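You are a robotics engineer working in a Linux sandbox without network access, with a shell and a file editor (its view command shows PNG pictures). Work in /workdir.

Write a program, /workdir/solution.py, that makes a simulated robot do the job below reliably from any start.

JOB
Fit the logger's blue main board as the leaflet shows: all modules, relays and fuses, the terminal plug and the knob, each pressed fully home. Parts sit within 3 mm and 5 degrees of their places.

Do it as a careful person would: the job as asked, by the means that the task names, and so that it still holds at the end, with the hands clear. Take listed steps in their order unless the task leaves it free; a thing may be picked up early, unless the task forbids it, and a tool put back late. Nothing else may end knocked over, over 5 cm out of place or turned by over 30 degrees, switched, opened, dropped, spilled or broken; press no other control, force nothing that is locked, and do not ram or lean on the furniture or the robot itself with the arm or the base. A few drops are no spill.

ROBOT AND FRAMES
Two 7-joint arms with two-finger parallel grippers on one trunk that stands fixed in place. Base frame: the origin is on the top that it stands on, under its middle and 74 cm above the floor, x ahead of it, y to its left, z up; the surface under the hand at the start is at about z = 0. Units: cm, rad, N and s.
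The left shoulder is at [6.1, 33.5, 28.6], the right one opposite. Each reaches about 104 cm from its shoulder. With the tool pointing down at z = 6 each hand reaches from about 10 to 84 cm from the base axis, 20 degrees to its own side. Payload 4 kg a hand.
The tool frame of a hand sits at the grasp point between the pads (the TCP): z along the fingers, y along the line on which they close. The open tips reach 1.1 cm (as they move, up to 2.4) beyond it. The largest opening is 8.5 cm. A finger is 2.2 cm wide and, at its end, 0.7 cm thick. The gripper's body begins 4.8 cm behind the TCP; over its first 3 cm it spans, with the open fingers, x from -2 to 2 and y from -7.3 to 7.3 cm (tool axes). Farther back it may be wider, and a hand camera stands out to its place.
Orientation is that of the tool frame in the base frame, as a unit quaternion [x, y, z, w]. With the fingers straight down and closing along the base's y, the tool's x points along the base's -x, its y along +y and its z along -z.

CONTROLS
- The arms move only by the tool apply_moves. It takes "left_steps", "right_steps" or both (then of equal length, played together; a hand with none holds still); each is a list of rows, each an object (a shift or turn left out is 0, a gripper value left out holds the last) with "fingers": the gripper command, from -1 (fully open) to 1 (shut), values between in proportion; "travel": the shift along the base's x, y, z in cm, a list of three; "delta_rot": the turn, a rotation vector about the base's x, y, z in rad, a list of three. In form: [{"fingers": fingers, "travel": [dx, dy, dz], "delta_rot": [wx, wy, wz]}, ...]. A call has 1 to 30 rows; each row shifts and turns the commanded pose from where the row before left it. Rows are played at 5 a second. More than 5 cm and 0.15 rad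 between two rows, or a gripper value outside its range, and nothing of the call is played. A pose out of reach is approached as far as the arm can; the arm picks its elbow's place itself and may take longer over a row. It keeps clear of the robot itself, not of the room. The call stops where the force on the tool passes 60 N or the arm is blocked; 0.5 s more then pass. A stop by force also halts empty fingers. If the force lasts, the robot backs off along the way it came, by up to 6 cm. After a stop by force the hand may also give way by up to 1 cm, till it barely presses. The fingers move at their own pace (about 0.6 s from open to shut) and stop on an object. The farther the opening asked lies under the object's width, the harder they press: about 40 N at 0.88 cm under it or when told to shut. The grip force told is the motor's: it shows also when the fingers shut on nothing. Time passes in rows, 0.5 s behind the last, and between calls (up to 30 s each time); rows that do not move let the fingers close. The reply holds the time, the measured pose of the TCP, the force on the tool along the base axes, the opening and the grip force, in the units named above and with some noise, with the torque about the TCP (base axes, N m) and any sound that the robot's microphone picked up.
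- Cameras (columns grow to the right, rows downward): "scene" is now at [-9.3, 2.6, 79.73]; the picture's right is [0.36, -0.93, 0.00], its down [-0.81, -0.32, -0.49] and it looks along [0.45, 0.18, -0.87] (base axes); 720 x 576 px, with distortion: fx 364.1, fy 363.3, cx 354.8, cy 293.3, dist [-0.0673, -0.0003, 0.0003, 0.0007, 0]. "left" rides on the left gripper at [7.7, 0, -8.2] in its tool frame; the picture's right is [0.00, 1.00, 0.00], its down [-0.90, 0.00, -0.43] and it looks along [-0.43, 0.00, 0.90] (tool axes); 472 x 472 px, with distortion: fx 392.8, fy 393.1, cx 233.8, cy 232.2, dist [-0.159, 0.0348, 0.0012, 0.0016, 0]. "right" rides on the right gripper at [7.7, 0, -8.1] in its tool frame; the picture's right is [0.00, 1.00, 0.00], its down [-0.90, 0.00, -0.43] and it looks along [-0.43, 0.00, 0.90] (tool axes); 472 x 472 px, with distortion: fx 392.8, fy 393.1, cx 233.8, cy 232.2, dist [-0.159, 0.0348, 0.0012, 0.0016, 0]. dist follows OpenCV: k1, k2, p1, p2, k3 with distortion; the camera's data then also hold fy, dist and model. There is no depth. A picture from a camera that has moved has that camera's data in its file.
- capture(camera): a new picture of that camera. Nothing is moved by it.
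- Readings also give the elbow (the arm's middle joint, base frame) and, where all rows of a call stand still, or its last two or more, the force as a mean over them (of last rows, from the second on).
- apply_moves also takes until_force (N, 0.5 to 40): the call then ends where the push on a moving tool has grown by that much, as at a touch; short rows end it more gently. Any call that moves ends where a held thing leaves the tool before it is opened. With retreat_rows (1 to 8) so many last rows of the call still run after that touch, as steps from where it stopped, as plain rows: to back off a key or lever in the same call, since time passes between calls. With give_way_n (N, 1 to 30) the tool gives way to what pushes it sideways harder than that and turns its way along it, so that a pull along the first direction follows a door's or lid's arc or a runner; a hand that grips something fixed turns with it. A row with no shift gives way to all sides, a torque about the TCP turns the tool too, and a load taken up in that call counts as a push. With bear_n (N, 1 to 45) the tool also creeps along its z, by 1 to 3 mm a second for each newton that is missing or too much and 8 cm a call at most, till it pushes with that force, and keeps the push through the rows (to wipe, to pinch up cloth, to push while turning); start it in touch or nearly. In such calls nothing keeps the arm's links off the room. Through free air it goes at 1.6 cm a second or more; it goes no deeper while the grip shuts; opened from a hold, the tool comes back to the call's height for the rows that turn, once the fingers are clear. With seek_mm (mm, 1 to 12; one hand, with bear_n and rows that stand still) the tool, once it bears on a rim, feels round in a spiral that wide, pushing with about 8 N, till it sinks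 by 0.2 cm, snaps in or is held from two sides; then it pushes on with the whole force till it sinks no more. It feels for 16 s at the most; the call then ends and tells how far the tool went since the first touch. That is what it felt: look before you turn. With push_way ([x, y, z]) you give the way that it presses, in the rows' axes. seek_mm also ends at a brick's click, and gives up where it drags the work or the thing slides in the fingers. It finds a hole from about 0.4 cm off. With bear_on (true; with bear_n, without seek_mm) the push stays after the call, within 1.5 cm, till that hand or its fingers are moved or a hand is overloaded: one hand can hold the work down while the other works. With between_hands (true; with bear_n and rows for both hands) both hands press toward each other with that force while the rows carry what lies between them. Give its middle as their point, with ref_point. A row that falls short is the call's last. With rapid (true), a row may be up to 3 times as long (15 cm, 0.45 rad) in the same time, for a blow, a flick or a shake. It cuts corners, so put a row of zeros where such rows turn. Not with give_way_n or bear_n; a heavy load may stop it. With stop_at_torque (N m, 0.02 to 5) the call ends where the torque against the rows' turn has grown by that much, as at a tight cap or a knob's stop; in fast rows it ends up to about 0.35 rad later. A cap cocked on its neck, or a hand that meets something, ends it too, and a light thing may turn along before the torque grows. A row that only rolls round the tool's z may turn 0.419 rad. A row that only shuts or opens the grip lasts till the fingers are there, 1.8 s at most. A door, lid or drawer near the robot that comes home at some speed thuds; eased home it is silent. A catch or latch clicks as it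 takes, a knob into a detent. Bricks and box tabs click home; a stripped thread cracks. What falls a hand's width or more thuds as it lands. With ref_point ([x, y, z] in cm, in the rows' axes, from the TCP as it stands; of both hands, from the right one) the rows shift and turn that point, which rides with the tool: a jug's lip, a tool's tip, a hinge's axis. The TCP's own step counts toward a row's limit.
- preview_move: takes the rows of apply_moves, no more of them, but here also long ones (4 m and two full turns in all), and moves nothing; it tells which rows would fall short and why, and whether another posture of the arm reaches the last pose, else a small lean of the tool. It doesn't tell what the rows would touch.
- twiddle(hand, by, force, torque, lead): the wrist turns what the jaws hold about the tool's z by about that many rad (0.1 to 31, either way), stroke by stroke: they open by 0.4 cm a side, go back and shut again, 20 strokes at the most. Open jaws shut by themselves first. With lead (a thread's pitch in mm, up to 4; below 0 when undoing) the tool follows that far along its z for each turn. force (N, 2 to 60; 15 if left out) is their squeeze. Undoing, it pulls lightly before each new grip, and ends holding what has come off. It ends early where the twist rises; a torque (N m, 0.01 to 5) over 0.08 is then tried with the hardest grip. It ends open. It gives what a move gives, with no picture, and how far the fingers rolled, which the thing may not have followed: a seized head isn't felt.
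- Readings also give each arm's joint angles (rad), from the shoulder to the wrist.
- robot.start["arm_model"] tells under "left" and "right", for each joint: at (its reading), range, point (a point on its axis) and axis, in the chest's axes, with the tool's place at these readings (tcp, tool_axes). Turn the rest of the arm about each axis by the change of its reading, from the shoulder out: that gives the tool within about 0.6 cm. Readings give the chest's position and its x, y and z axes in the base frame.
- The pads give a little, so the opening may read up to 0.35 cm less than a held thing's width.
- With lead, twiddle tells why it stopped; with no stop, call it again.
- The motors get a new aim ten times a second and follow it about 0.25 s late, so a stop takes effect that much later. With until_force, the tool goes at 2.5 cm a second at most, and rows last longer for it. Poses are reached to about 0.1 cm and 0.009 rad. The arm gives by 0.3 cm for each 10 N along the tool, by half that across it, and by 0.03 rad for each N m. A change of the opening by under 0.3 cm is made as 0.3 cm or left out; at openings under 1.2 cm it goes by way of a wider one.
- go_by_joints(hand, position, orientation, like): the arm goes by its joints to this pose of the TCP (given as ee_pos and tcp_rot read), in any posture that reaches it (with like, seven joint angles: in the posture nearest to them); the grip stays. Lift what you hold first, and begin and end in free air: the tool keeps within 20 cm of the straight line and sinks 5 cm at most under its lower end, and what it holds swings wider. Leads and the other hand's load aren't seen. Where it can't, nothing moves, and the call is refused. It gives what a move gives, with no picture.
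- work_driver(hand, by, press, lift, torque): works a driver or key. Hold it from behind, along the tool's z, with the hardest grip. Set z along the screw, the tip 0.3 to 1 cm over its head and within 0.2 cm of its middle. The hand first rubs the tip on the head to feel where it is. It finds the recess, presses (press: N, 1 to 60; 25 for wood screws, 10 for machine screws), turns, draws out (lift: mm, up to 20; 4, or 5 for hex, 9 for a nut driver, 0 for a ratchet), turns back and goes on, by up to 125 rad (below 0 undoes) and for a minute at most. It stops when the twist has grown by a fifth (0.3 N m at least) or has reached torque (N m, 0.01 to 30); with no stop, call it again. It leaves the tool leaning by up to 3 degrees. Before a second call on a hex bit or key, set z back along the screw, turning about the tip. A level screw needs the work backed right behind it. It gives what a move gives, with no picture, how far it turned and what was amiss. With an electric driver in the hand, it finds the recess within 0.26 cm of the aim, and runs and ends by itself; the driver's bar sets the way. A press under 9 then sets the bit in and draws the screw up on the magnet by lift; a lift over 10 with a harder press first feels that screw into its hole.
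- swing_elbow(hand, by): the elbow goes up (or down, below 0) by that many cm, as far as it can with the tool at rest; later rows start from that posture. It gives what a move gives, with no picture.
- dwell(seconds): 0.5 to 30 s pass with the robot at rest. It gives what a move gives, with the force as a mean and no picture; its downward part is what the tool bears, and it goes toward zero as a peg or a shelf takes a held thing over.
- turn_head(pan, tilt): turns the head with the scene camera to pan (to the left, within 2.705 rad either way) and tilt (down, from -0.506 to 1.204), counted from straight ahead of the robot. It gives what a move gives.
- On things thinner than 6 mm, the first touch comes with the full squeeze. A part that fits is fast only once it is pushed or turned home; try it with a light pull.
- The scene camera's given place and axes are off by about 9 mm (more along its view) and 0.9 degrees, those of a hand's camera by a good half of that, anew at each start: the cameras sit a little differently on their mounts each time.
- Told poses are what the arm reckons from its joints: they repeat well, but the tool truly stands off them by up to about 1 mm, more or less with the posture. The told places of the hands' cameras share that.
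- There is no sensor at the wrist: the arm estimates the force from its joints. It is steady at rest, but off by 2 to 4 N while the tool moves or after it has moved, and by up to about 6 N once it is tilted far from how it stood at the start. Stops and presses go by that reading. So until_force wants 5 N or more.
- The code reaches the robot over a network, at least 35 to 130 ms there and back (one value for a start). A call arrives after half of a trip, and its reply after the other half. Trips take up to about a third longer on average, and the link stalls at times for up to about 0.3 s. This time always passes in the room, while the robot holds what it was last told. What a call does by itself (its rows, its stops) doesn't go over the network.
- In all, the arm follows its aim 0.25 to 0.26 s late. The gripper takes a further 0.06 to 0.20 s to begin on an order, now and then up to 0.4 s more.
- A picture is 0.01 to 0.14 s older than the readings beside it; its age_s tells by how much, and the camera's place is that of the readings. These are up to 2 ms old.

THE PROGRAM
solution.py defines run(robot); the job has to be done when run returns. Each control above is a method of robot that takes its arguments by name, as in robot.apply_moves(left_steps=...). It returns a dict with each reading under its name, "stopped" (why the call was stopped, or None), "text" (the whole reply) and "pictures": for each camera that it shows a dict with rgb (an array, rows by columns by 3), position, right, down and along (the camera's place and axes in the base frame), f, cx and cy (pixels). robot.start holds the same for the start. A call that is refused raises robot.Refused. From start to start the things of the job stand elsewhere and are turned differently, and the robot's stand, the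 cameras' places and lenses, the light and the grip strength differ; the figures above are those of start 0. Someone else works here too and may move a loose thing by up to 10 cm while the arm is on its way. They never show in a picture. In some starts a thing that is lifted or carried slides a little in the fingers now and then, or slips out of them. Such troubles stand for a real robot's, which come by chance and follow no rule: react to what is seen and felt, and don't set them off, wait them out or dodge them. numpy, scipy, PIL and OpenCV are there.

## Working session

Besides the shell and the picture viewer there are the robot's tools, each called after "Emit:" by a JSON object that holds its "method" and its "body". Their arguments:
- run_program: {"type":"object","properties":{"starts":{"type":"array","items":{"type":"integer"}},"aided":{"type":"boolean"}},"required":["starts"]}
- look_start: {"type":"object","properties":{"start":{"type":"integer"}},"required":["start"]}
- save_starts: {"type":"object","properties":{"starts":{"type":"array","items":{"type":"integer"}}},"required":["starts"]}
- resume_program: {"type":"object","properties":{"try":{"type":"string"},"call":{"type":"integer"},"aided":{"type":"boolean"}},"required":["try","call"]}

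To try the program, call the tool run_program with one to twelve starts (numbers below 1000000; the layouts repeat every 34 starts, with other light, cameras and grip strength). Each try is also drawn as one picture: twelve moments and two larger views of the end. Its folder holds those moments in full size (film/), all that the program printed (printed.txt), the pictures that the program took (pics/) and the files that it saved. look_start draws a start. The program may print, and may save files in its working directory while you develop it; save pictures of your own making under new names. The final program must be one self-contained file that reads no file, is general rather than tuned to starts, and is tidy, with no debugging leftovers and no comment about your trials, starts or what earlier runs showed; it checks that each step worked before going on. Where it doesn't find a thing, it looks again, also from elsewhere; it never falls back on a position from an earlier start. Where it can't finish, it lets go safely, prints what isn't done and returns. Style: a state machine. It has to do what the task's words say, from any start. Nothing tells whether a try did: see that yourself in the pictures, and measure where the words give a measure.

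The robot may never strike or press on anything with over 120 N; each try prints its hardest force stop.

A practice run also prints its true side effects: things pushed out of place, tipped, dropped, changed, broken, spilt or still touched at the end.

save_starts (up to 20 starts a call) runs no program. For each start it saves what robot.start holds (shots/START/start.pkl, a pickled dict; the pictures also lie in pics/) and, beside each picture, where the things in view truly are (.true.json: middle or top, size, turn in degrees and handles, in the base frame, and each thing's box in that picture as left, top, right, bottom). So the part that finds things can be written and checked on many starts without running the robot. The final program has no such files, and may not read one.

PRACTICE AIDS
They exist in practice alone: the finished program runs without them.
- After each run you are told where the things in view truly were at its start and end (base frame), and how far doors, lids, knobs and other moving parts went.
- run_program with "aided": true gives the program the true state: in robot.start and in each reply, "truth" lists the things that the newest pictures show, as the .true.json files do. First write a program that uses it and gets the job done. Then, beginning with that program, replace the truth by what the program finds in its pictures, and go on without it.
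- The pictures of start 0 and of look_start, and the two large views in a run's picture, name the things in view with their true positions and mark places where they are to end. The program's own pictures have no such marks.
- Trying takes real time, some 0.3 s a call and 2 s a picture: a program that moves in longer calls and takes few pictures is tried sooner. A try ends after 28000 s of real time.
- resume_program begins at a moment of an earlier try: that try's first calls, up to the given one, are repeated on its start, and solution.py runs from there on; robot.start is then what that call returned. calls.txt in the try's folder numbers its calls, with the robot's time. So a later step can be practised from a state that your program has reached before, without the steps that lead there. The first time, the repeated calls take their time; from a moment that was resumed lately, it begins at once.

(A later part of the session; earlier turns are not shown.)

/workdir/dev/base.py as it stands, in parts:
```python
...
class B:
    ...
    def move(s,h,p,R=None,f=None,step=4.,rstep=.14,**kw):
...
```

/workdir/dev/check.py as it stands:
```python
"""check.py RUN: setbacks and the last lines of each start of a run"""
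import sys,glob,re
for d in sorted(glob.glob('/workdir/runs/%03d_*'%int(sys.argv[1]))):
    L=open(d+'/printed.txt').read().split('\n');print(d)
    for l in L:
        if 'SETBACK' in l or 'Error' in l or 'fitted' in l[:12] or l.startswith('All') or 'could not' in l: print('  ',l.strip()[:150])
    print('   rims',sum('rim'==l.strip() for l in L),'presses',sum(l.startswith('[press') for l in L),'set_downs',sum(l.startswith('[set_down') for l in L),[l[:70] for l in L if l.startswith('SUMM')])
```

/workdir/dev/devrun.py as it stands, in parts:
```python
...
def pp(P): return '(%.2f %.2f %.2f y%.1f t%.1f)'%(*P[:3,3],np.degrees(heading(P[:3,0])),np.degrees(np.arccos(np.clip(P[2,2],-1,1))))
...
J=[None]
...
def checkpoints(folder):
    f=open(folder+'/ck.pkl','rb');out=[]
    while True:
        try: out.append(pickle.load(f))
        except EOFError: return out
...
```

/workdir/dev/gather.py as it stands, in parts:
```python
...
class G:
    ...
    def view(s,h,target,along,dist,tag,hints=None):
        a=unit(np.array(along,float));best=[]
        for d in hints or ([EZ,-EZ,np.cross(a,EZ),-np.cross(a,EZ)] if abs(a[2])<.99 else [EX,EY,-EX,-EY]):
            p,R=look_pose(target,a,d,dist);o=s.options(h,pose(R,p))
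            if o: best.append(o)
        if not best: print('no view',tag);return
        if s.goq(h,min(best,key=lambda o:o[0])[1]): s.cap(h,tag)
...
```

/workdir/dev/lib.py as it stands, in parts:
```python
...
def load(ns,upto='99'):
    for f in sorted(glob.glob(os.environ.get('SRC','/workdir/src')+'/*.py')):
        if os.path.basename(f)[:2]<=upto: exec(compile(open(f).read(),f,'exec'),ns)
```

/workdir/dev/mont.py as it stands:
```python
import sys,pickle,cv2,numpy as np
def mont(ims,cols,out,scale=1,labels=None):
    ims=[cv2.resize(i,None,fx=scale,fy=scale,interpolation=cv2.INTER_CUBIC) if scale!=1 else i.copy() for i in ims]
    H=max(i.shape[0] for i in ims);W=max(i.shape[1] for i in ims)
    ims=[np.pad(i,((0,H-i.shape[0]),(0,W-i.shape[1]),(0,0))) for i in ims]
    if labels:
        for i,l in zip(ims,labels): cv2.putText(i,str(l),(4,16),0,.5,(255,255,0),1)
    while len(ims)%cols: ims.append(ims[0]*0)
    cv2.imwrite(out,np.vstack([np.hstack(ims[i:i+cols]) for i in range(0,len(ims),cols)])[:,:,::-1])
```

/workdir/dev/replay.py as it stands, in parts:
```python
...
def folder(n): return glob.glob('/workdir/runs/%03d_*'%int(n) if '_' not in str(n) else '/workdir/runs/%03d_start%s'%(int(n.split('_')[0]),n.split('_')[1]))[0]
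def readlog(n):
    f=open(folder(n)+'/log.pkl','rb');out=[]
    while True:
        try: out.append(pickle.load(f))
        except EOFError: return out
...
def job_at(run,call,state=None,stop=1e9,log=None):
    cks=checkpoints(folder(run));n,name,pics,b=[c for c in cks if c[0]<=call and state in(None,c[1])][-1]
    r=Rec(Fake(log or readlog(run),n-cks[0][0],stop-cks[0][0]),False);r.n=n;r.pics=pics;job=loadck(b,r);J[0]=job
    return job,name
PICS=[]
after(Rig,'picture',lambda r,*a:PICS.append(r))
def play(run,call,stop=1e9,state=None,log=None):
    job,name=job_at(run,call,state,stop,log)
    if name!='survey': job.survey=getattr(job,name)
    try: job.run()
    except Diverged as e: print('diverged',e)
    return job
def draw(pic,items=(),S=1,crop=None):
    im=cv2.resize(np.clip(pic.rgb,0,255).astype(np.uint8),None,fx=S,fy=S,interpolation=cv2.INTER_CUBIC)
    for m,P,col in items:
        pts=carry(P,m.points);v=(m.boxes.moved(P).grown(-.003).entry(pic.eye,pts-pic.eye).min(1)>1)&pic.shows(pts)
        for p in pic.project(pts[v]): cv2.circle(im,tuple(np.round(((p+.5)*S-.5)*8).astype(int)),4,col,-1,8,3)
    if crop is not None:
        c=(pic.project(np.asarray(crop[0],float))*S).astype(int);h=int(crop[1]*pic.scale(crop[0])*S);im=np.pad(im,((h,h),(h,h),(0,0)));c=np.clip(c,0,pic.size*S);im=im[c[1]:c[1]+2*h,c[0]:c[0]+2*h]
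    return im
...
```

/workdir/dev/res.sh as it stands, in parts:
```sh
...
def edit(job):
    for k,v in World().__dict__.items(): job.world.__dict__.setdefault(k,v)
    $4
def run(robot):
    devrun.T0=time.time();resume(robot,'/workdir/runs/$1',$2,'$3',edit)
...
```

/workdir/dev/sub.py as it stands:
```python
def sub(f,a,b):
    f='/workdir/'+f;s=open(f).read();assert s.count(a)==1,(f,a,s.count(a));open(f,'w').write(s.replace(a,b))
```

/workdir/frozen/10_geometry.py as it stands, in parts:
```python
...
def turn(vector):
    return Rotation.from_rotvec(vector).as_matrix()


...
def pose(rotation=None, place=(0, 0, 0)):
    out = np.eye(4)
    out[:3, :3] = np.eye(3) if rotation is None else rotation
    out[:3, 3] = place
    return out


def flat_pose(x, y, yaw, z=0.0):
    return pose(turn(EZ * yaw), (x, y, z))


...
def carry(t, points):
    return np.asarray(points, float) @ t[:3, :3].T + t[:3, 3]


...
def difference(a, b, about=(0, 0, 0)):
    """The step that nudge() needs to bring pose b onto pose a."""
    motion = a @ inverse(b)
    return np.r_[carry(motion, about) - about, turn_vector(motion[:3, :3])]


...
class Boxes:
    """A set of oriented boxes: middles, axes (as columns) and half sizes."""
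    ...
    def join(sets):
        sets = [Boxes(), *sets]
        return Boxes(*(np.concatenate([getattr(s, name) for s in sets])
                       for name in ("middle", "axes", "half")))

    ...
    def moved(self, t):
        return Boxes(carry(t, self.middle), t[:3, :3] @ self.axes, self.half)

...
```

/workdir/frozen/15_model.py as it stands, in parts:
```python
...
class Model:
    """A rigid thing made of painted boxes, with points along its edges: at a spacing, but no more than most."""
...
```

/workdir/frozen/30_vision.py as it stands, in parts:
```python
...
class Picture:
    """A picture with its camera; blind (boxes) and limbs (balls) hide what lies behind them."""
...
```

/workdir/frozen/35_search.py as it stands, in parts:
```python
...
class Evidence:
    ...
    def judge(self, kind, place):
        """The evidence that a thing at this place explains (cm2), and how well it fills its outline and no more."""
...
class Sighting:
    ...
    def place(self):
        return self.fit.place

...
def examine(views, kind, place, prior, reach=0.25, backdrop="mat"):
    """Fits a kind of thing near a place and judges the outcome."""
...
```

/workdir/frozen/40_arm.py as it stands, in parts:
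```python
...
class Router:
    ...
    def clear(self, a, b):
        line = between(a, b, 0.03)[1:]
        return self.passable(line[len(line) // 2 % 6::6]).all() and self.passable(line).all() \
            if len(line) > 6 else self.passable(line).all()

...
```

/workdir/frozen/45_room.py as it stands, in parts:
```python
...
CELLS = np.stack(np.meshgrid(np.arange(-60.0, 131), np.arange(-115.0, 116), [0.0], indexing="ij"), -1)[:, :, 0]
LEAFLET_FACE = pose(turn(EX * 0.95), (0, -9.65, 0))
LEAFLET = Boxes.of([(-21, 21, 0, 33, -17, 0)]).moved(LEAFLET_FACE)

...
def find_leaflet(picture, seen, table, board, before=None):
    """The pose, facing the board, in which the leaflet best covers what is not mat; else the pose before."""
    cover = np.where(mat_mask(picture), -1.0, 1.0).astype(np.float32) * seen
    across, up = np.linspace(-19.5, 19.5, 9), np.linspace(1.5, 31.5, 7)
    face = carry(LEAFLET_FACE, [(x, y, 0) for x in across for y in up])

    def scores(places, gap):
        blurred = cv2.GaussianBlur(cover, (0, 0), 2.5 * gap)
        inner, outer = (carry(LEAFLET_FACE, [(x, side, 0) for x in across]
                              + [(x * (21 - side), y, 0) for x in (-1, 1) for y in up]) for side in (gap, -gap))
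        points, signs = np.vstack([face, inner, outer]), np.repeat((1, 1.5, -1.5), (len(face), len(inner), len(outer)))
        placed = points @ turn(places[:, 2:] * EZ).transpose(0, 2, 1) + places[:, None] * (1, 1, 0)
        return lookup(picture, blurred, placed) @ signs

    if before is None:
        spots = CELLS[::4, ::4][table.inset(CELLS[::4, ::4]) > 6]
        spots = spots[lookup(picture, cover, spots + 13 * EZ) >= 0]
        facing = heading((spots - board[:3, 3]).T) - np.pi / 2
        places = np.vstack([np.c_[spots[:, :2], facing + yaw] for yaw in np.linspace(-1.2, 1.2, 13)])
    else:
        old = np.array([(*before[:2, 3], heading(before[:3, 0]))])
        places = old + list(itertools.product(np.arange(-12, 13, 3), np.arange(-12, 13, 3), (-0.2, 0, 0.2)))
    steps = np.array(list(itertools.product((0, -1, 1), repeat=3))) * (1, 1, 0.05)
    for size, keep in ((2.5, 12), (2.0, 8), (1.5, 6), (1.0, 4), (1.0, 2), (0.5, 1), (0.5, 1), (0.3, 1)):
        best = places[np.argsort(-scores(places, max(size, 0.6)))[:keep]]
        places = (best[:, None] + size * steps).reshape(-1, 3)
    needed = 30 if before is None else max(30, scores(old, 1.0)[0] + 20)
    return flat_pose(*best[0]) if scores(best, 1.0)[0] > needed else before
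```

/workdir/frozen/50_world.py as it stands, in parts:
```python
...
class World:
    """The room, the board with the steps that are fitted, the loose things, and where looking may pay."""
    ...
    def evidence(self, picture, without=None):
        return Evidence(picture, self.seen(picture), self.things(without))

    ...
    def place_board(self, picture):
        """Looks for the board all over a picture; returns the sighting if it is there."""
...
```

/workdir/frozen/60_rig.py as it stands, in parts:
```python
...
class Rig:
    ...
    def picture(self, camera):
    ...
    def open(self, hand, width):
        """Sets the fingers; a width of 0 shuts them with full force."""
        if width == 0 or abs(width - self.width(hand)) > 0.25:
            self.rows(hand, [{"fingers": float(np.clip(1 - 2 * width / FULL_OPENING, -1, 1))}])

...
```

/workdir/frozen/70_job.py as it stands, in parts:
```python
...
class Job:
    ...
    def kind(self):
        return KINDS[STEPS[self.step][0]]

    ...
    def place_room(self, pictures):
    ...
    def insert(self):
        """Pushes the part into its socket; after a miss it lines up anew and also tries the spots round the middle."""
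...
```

View /workdir/viz/a.png

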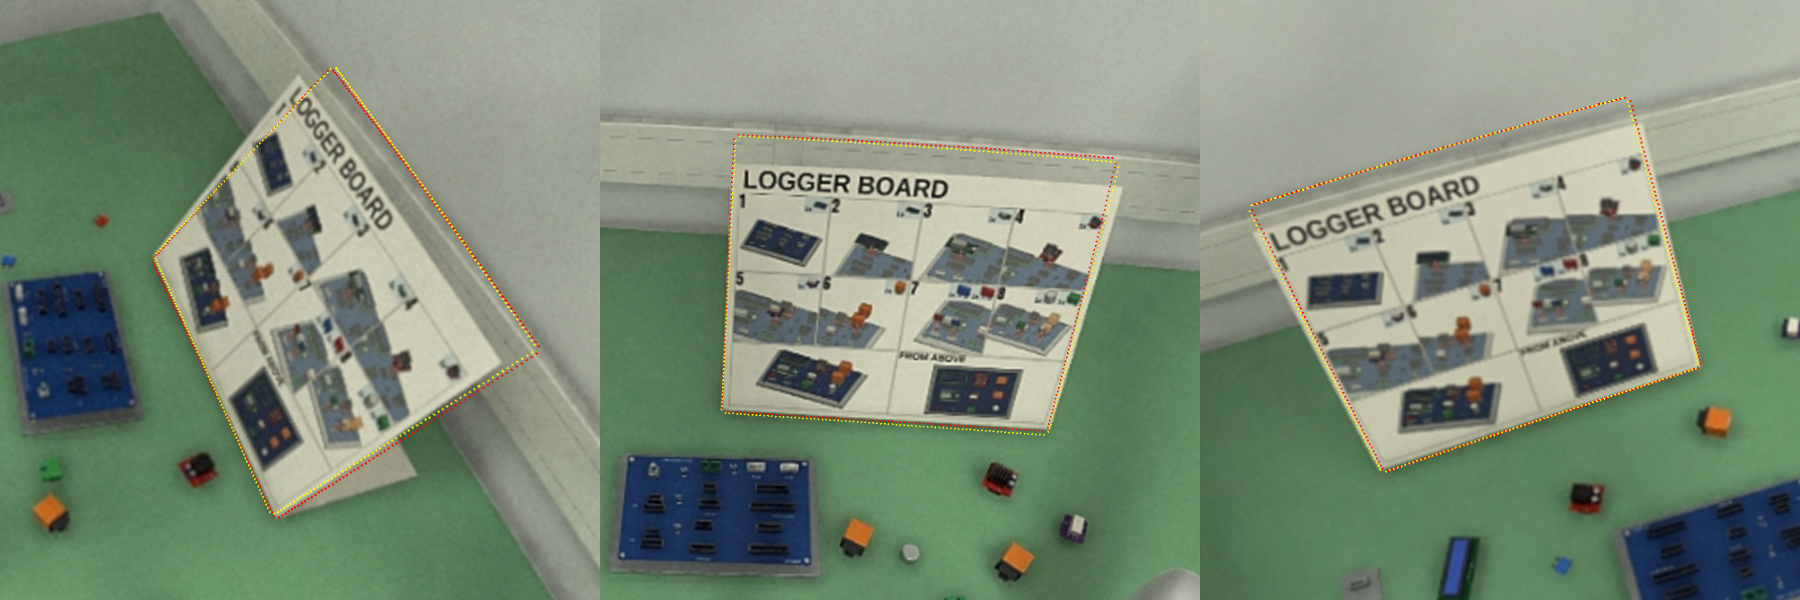

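```bash
cd /workdir && export OMP_NUM_THREADS=1 OPENBLAS_NUM_THREADS=1 && cat > dev/t_a.py <<'X'
import sys;sys.path.insert(0,'/workdir/dev')
from replay import *
ims=[];ALL=pickle.load(open('/workdir/dev/allt.pkl','rb'))
F=pose(turn(EX*1.083),(0,-9.45,0.2))
M=Model([('white',Boxes.of([(-21,21,0,29.7,-.2,0)]).moved(F)),('white',Boxes.of([(-21,21,-9.65,9.65,0,.2)]))],.5,200)
def TT(run):
    t=[t for t in ALL[int(run[3:])] if 'leaflet' in t['name']][0];return flat_pose(*t['centre'][:2],np.radians(t['yaw']))
for run in ('17_0','17_1','17_2'):
    log=readlog(run);cks=checkpoints(folder(run));n=[c[0] for c in cks if c[1]=='take_stock'][0]
    job,_=job_at(run,n,log=log);w=job.world;T=TT(run)
    o=log[n][2];pic=Picture(o['pictures']['scene'],job.rig.mounts['scene'])
    ims.append(draw(pic,[(M,T,(255,0,0))],2,(T[:3,3]+12*EZ,38)))
    if run=='17_0':
        more=[draw(Picture(list(log[k][2]['pictures'].values())[0],job.rig.mounts[log[k][1]['camera']]),[(M,T,(255,0,0))],1) for k in (384,400,441)]
mont([cv2.resize(i,(480,480)) for i in ims+more],3,'/workdir/viz/a.png',1)
X
python3 dev/t_a.py
```

```text
(no output)
```

View /workdir/viz/a.png

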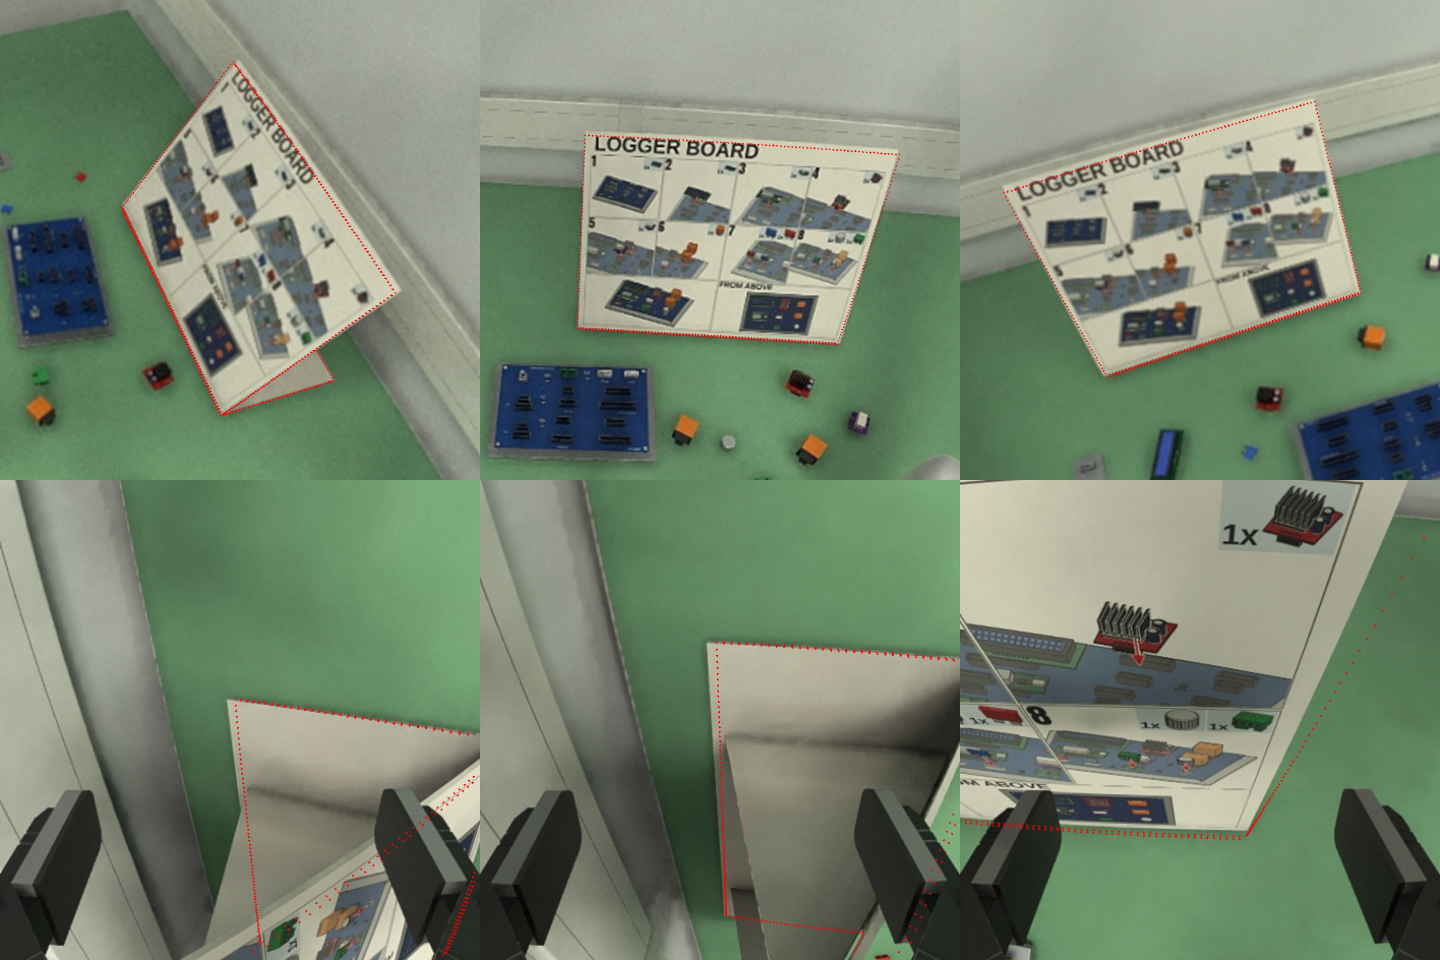

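```bash
cd /workdir && export OMP_NUM_THREADS=1 OPENBLAS_NUM_THREADS=1 && cat > dev/t_a.py <<'X'
import sys;sys.path.insert(0,'/workdir/dev')
from replay import *
for run in ('17_0','17_1','17_2'):
  log=readlog(run);last=None
  for k,(name,kw,o) in enumerate(log):
    if isinstance(o,dict):
        for t in o.get('truth') or []:
            if 'leaflet' in t['name']:
                v=(t['centre'],t['yaw'],t.get('tilt'),t['size'])
                if v!=last: print(run,k,v);last=v
X
python3 dev/t_a.py; ls runs/017_start0
```

```text
17_0 0 ([51.6, 1.3, 13.3], -137.0, 0, [42.0, 19.3, 26.5])
17_0 308 ([51.7, 1.2, 13.3], -137.0, 0, [42.0, 19.3, 26.5])
17_0 310 ([51.7, 1.2, 13.3], -138.0, 0, [42.0, 19.3, 26.5])
17_0 369 ([51.7, 1.1, 13.3], -137.0, 0, [42.0, 19.3, 26.5])
17_0 380 ([51.8, 0.9, 13.3], -137.0, 0, [42.0, 19.3, 26.5])
17_0 412 ([51.8, 0.8, 13.3], -136.0, 0, [42.0, 19.3, 26.5])
17_0 438 ([51.9, 0.9, 13.3], -136.0, 0, [42.0, 19.3, 26.5])
17_0 460 ([52.1, 0.3, 13.3], -135.0, 0, [42.0, 19.3, 26.5])
17_0 482 ([52.3, 0.3, 13.3], -135.0, 0, [42.0, 19.3, 26.5])
17_1 0 ([50.4, -16.9, 13.3], -89.0, 0, [42.0, 19.3, 26.5])
17_2 0 ([54.0, 6.7, 13.3], -88.0, 0, [42.0, 19.3, 26.5])
17_2 196 ([54.4, 7.0, 13.3], -87.0, 0, [42.0, 19.3, 26.5])
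calls.txt
ck.pkl
film
film.png
log.pkl
pics
printed.txt
solution.py
```

```bash
cd /workdir && export OMP_NUM_THREADS=1 OPENBLAS_NUM_THREADS=1 && python3 - <<'X'
import sys;sys.path.insert(0,'dev')
from sub import sub
sub('src/45_room.py','''LEAFLET_FACE = pose(turn(EX * 0.95), (0, -9.65, 0))
LEAFLET = Boxes.of([(-21, 21, 0, 33, -17, 0)]).moved(LEAFLET_FACE)''','''LEAFLET_FACE = pose(turn(EX * 1.083), (0, -9.55, 0.2))
LEAFLET = Boxes.join([Boxes.of([(-21, 21, 0, 29.8, -6, 0)]).moved(LEAFLET_FACE),
                      Boxes.of([(-21, 21, -9.65, 9.65, 0, 0.3), (-21, 21, 0, 9.65, 0, 17)])])''')
sub('src/45_room.py','np.linspace(1.5, 31.5, 7)','np.linspace(1.5, 28.5, 7)')
X
cat > dev/t_room.py <<'X'
import sys;sys.path.insert(0,'/workdir/dev')
from devrun import *
import devrun
World.place_board=World.place_board.__closure__[1].cell_contents if False else World.place_board
ALL=pickle.load(open('/workdir/dev/allt.pkl','rb'))
def true(n,key):
    t=[t for t in ALL[n] if key in t['name']][0];return flat_pose(*t['centre'][:2],np.radians(t['yaw']))
class R:
    def __init__(s,st): s.start=st;s.truth=[]
    def capture(s,camera): return s.start
E=[]
for n in eval(sys.argv[1]):
    s=pickle.load(open('/workdir/shots/%d/start.pkl'%n,'rb'));job=Job(R(s));J[0]=job
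    so=sys.stdout;sys.stdout=io.StringIO();job.place_room([job.rig.picture('scene')]);sys.stdout=so;w=job.world
    d=lambda a,b:difference(a,b,b[:3,3])[[0,1,5]]*(1,1,57.3)
    if w.leaflet is None: print(n,'none');continue
    T=true(n,'leaflet');c=carry(LEAFLET_FACE,[(x,y,0) for x in(-21,21) for y in(0,30)])
    print(n,'b',d(w.board,true(n,'main board')),'l',d(w.leaflet,T),'%.1f'%np.linalg.norm(carry(T,c)-carry(w.leaflet,c),axis=1).max(),end=' | ' if n%2==0 else '\n')
X
python3 dev/t_room.py "range(34)"
```

```text
0 b [ 1.75  0.23 -0.75] l [ 0.9  -0.3  -1.32] 1.5 | 1 b [-0.17 -0.13 -0.15] l [-0.4  -0.1  -0.03] 0.4
2 b [ 1.   -2.06 -0.2 ] l [ 0.5  -2.2  -0.58] 2.4 | 3 b [ 0.79 -0.11  0.05] l [ 0.6  -0.   -0.21] 0.7
4 b [-0.96 -0.04  0.36] l [-1.3  0.   0.5] 1.5 | 5 b [-0.03 -0.39  1.28] l [-0.1   0.3  -0.06] 0.3
6 b [ 0.73  0.24 -0.48] l [ 1.4  -0.5  -1.02] 1.9 | 7 b [-1.6  -1.62  0.09] l [-2.3  -1.9   0.44] 3.2
8 b [ 0.05 -0.95  0.55] l [-0.8 -0.9  0.4] 1.4 | 9 b [ 0.59  0.18 -0.47] l [-0.8  0.  -0.6] 0.9
10 b [0.81 1.09 0.07] l [ 0.7   1.1  -0.72] 1.5 | 11 b [-1.13  1.22 -0.29] l [-1.2   1.4  -1.77] 2.5
12 b [1.83 0.24 1.42] l [1.6  0.8  0.74] 2.1 | 13 b [ 0.84 -0.21  0.01] l [ 0.6  -0.6  -0.21] 0.9
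14 b [ 0.55  0.02 -0.4 ] l [ 0.5  -0.1  -0.48] 0.7 | 15 b [-1.25  0.26 -0.12] l [-1.8   0.3   0.16] 1.9
16 b [-0.13 -0.67 -0.07] l [ 0.1 -0.8 -0.9] 1.0 | 17 b [0.16 1.28 0.54] l [0.3  1.5  0.46] 1.6
18 b [ 1.16 -0.41 -0.78] l [ 1.   -0.5  -0.09] 1.1 | 19 b [0.19 0.35 0.17] l [-0.2   0.4  -0.13] 0.5
20 b [ 0.11  0.31 -0.61] l [ 0.4   0.5  -0.47] 0.8 | 21 b [-0.51  1.06  0.24] l [-0.6   1.2   0.38] 1.4
22 b [ 1.66 -1.68 -1.01] l [ 1.7  -1.9  -1.51] 3.0 | 23 b [-1.23 -0.09  0.74] l [-2.3  -0.6  -0.85] 2.7
24 b [-0.18 -1.55  0.93] l [-0.1  -1.1   0.21] 1.2 | 25 b [-1.68 -0.4   0.1 ] l [-2.3  -0.3  -1.09] 2.7
26 b [ 0.58  2.26 -0.51] l [ 0.3   2.5  -0.18] 2.6 | 27 b [0.63 1.71 0.7 ] l [1.1  2.   0.48] 2.4
28 b [-1.23  0.67 -1.19] l [-1.8  0.1 -0.2] 1.9 | 29 b [-0.42 -0.95  0.08] l [-0.7  -0.8  -0.38] 1.2
30 b [ 2.35  0.11 -0.64] l [ 2.6  0.  -0.3] 2.7 | 31 b [-1.01  1.76  0.82] l [-2.2   2.2  -0.17] 3.2
32 b [ 0.2   0.16 -0.45] l [ 0.    0.2  -0.93] 0.5 | 33 b [-0.22  1.43  0.12] l [-0.8   1.8   0.23] 2.0
```

```bash
cd /workdir && export OMP_NUM_THREADS=1 OPENBLAS_NUM_THREADS=1 && python3 dev/check.py 17 | cut -c1-130 | grep -v "made out" ; grep -n "confirm" runs/017_start1/printed.txt | cut -c1-140 | head -8; sed -n '/#2[34][0-9] /p' runs/017_start1/printed.txt | cut -c1-160 | head -20
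```

```text
/workdir/runs/017_start0
   !! SETBACK in verify step 7 #596: the part is not home
   !! SETBACK in insert step 7 #640: the part does not go into its socket
   !! SETBACK in recover step 7 #642: there is no place to lay the part down
   !! SETBACK in recover step 7 #643: there is no place to lay the part down
   !! SETBACK in recover step 7 #644: there is no place to lay the part down
   !! SETBACK in recover step 7 #645: there is no place to lay the part down
   !! SETBACK in recover step 7 #646: there is no place to lay the part down
   !! SETBACK in recover step 7 #647: there is no place to lay the part down
   !! SETBACK in recover step 7 #648: there is no place to lay the part down
   !! SETBACK in recover step 7 #649: there is no place to lay the part down
   !! SETBACK in recover step 7 #650: there is no place to lay the part down
   !! SETBACK in recover step 7 #651: there is no place to lay the part down
   !! SETBACK in recover step 7 #652: there is no place to lay the part down
   !! SETBACK in recover step 7 #653: there is no place to lay the part down
   !! SETBACK in recover step 7 #654: there is no place to lay the part down
   Not fitted: blue fuse, plug, knob (there is no place to lay the part down).
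   rims 4 presses 0 set_downs 2 ['SUMMARY calls 660 pics 654 t 1235 real 725 (robot 518) fitted 7 setbac']
/workdir/runs/017_start1
   !! SETBACK in carry step 2 #224: it has slipped out of the fingers
   !! SETBACK in pick step 2 #247: the fingers met something on their way to the part
   !! SETBACK in insert step 2 #330: the part does not go into its socket
   !! SETBACK in inspect step 2 #346: it is no longer where it was
   !! SETBACK in line_up step 6 #513: the stand is not where it was
   !! SETBACK in recover step 6 #515: there is no place to lay the part down
   !! SETBACK in recover step 6 #516: there is no place to lay the part down
   !! SETBACK in recover step 6 #517: there is no place to lay the part down
   !! SETBACK in recover step 6 #518: there is no place to lay the part down
   !! SETBACK in recover step 6 #519: there is no place to lay the part down
   !! SETBACK in recover step 6 #520: there is no place to lay the part down
   !! SETBACK in recover step 6 #521: there is no place to lay the part down
   !! SETBACK in recover step 6 #522: there is no place to lay the part down
   !! SETBACK in recover step 6 #523: there is no place to lay the part down
   !! SETBACK in recover step 6 #524: there is no place to lay the part down
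   !! SETBACK in recover step 6 #525: there is no place to lay the part down
   !! SETBACK in recover step 6 #526: there is no place to lay the part down
   !! SETBACK in recover step 6 #527: there is no place to lay the part down
   !! SETBACK in recover step 6 #528: there is no place to lay the part down
   Not fitted: red fuse, blue fuse, plug, knob (there is no place to lay the part down).
   rims 2 presses 0 set_downs 2 ['SUMMARY calls 536 pics 528 t 1042 real 637 (robot 413) fitted 6 setbac']
/workdir/runs/017_start2
   !! SETBACK in insert step 5 #325: the part does not go into its socket
   !! SETBACK in set_down step 5 #333: something is under the part
   !! SETBACK in set_down step 5 #340: something is under the part
   !! SETBACK in set_down step 5 #347: something is under the part
   !! SETBACK in set_down step 5 #354: something is under the part
   !! SETBACK in inspect step 5 #367: it is no longer where it was
   !! SETBACK in verify step 6 #452: the part is not home
   !! SETBACK in verify step 6 #524: the part is not home
   !! SETBACK in plan step 6 #532: there is no way to take it
   !! SETBACK in verify step 6 #574: the part is not home
   rims 3 presses 1 set_downs 5 ['SUMMARY calls 778 pics 775 t 1460 real 854 (robot 594) fitted 6 setbac']
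35:   confirm True (23.19 33.90 -0.15 y8.0 t0.0)  TRUE d[ 0.09  0.   -0.12] y8 t0 pic 98
63:   confirm False (11.87 20.03 -0.04 y-168.6 t0.0)  TRUE d[ 0.07  0.03 -0.07] y-168 t0 pic 160
71:   confirm False (11.88 19.99 -0.03 y-168.1 t0.0)  TRUE d[ 0.08 -0.01 -0.05] y-168 t0 pic 172
79:   confirm True (11.88 19.90 -0.08 y-167.3 t0.0)  TRUE d[ 0.08 -0.1  -0.1 ] y-168 t0 pic 184
105:   confirm True (33.20 -30.91 -0.07 y-114.4 t0.0)  TRUE d[ 0.1  -0.01 -0.13] y-114 t0 pic 216
120:   confirm True (29.84 -11.40 1.82 y154.5 t100.2)  TRUE d[ 0.15 -0.03 -0.11] y155 t100 pic 245
131:   confirm True (29.80 -11.41 1.82 y154.6 t100.2)  TRUE d[ 0.11 -0.04 -0.11] y155 t100 pic 262
147:   confirm True (43.42 20.93 1.93 y179.1 t100.2)  TRUE d[ 0.21 -0.05 -0.01] y-180 t100 pic 291
[plan] step 2 #236 pic 236 t 490 real 300 (robot 180)
[pick] step 2 #237 pic 237 t 490 real 319 (robot 181)
     #247 apply_moves STOP stopped in row 9 (left hand): FORCE
[recover] step 2 #247 pic 245 t 534 real 333 (robot 191)
[find] step 2 #249 pic 249 t 536 real 334 (robot 192)
[inspect] step 2 #249 pic 249 t 536 real 334 (robot 192)
```

```bash
cd /workdir && export OMP_NUM_THREADS=1 OPENBLAS_NUM_THREADS=1 && cat > dev/t_a.py <<'X'
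import sys;sys.path.insert(0,'/workdir/dev')
from replay import *
log=readlog('17_1');ims=[]
for call in (160,172,247):
    PICS.clear();job,_=job_at('17_1',call-1,'pick',log=log);part=job.part;old=part.place.copy();w=job.world
    so=sys.stdout;sys.stdout=io.StringIO()
    j2=play('17_1',call-1,call,'pick',log);sys.stdout=so
    p=PICS[0];view=w.evidence(p,part);s=examine([view],part.kind,old,STILL_THERE)
    print(call,pp(old),pp(s.place),sg(s),view.judge(part.kind,s.place),job.move.width,job.move.grip.round(2).tolist())
    ims.append(draw(p,[(part.kind.model,old,(255,0,0)),(part.kind.model,s.place,(255,255,0))],3,(part.middle,5)))
mont([cv2.resize(i,(480,480)) for i in ims],3,'/workdir/viz/a.png',1)
X
SRC=/workdir/bak/run017 python3 dev/t_a.py
```

```text
Traceback (most recent call last):
  File "/workdir/dev/t_a.py", line 2, in <module>
    from replay import *
  File "/workdir/dev/replay.py", line 3, in <module>
    from devrun import *
  File "/workdir/dev/devrun.py", line 48, in <module>
    exec(open('/workdir/dev/hooks.py').read())
    ~~~~^^^^^^^^^^^^^^^^^^^^^^^^^^^^^^^^^^^^^^
  File "<string>", line 38, in <module>
  File "/workdir/dev/devrun.py", line 37, in after
    old=getattr(cls,name) if cls else globals()[name]
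                                      ~~~~~~~~~^^^^^^
KeyError: 'fit_gripped'
```

```bash
cd /workdir && export OMP_NUM_THREADS=1 OPENBLAS_NUM_THREADS=1 && cat > dev/t_a.py <<'X'
import sys;sys.path.insert(0,'/workdir/dev')
from replay import *
log=readlog('17_1');ims=[]
for call in (160,172,245,262):
    job,_=job_at('17_1',call-1,'pick',log=log);part=job.part;old=part.place.copy();w=job.world;w.felt=Boxes()
    job.rig.reply=log[call][2];job.rig.robot.r.n=call-1
    p=job.rig.picture(log[call][1]['camera']);view=w.evidence(p,part);s=examine([view],part.kind,old,STILL_THERE)
    print(call,pp(old),pp(s.place),sg(s),view.judge(part.kind,s.place),job.move.width,job.move.grip.round(2).tolist())
    ims.append(draw(p,[(part.kind.model,old,(255,0,0)),(part.kind.model,s.place,(255,255,0))],3,(part.middle,5)))
    if call==245:
        o=log[247][2];print(o['left_ee_pos'],o['left_contact_force'],(part.place@job.move.grip)[:3,3],log[246][2]['left_ee_pos'],log[246][2]['left_contact_force'],o['left_width'])
mont([cv2.resize(i,(400,400)) for i in ims],4,'/workdir/viz/a.png',1)
X
python3 dev/t_a.py
```

```text
Traceback (most recent call last):
  File "/workdir/dev/t_a.py", line 7, in <module>
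    p=job.rig.picture(log[call][1]['camera']);view=w.evidence(p,part);s=examine([view],part.kind,old,STILL_THERE)
  File "/workdir/dev/devrun.py", line 39, in new
    r=old(*a,**k);fn(r,*a,**k);return r
  File "/workdir/src/60_rig.py", line 60, in picture
    hands = [hand_boxes(self.width(hand), 0.15)[:8] if hand == camera else hand_boxes(self.width(hand), 1.0)
                                                                                      ~~~~~~~~~~^^^^^^
  File "/workdir/src/60_rig.py", line 52, in width
    return float(np.clip(self.reply[hand + "_width"], 0, FULL_OPENING))
                         ~~~~~~~~~~^^^^^^^^^^^^^^^^^
KeyError: 'left_width'
```

View /workdir/viz/a.png

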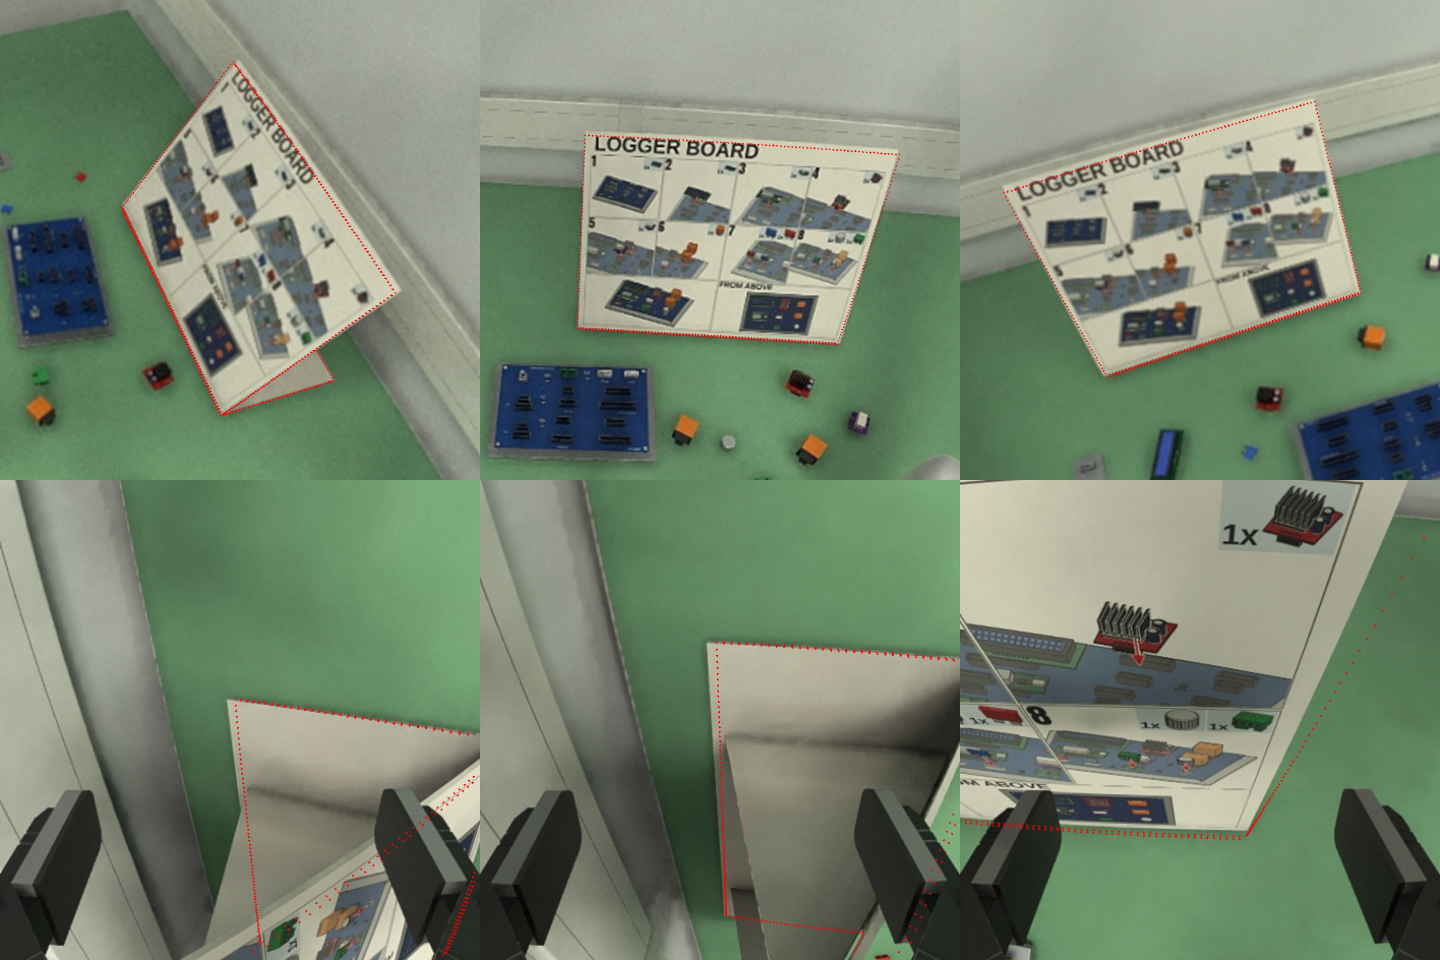

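```bash
cd /workdir && export OMP_NUM_THREADS=1 OPENBLAS_NUM_THREADS=1 && python3 - <<'X'
import sys;sys.path.insert(0,'dev')
from sub import sub
sub('dev/replay.py',"def draw(pic",'''if os.path.exists('/workdir/viz/a.png'): os.remove('/workdir/viz/a.png')
def pic_at(job,log,call,first=0):
    """the Picture of a logged capture, and the rig set to that moment"""
    k=call-first;job.rig.reply=next(o for n,kw,o in log[k::-1] if isinstance(o,dict) and 'left_width' in o);job.rig.robot.r.n=k-1
    return job.rig.picture(log[k][1]['camera'])
def draw(pic''')
sub('dev/replay.py',"    return job,name\nPICS","    for k,v in World().__dict__.items(): job.world.__dict__.setdefault(k,v)\n    return job,name\nPICS")
X
sed -i "s/    job.rig.reply=log\[call\]\[2\];job.rig.robot.r.n=call-1/    pass/; s/p=job.rig.picture(log\[call\]\[1\]\['camera'\])/p=pic_at(job,log,call)/" dev/t_a.py && python3 dev/t_a.py
```

```text
160 (11.87 20.03 -0.04 y-168.6 t0.0) (11.92 20.04 -0.06 y-169.3 t0.0) g18.7 q0.32 s0.27 n119 sc0.30 Verdict(gain=np.float64(18.714295117411584), quality=np.float64(0.3187219463225493), in_view=np.float64(1.0)) 1.7 [[-1.0, 0.0, 0.0, 0.15], [0.0, 1.0, 0.0, 0.0], [-0.0, 0.0, -1.0, 3.49], [0.0, 0.0, 0.0, 1.0]]
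172 (11.88 19.99 -0.03 y-168.1 t0.0) (11.89 19.96 -0.10 y-168.7 t0.0) g17.8 q0.30 s0.33 n145 sc0.32 Verdict(gain=np.float64(17.827695956475637), quality=np.float64(0.29896784030648105), in_view=np.float64(1.0)) 1.7 [[-1.0, 0.0, 0.0, 0.15], [0.0, 1.0, 0.0, 0.0], [-0.0, 0.0, -1.0, 3.49], [0.0, 0.0, 0.0, 1.0]]
245 (29.77 -11.31 1.93 y154.3 t100.2) (29.84 -11.40 1.82 y154.5 t100.2) g20.1 q0.72 s0.65 n252 sc0.69 Verdict(gain=np.float64(20.072552500742134), quality=np.float64(0.7206107736905039), in_view=np.float64(1.0)) 2.0 [[-0.09, 0.0, -1.0, 2.65], [0.0, -1.0, 0.0, 0.0], [-1.0, 0.0, 0.09, 2.16], [0.0, 0.0, 0.0, 1.0]]
[27.53, -10.29, 5.78] [-0.8, 1.6, 3.2] [ 27.44 -10.19   4.15] [27.46, -10.27, 9.61] [-0.6, 0.6, -2.1] 3.0
262 (29.84 -11.41 1.93 y154.7 t100.2) (29.80 -11.41 1.82 y154.6 t100.2) g21.8 q0.74 s0.65 n233 sc0.70 Verdict(gain=np.float64(21.78581825469594), quality=np.float64(0.7438758245464286), in_view=np.float64(1.0)) 2.0 [[-0.17, 0.0, -0.98, 2.57], [0.0, -1.0, 0.0, 0.0], [-0.98, 0.0, 0.17, 2.21], [0.0, 0.0, 0.0, 1.0]]
```

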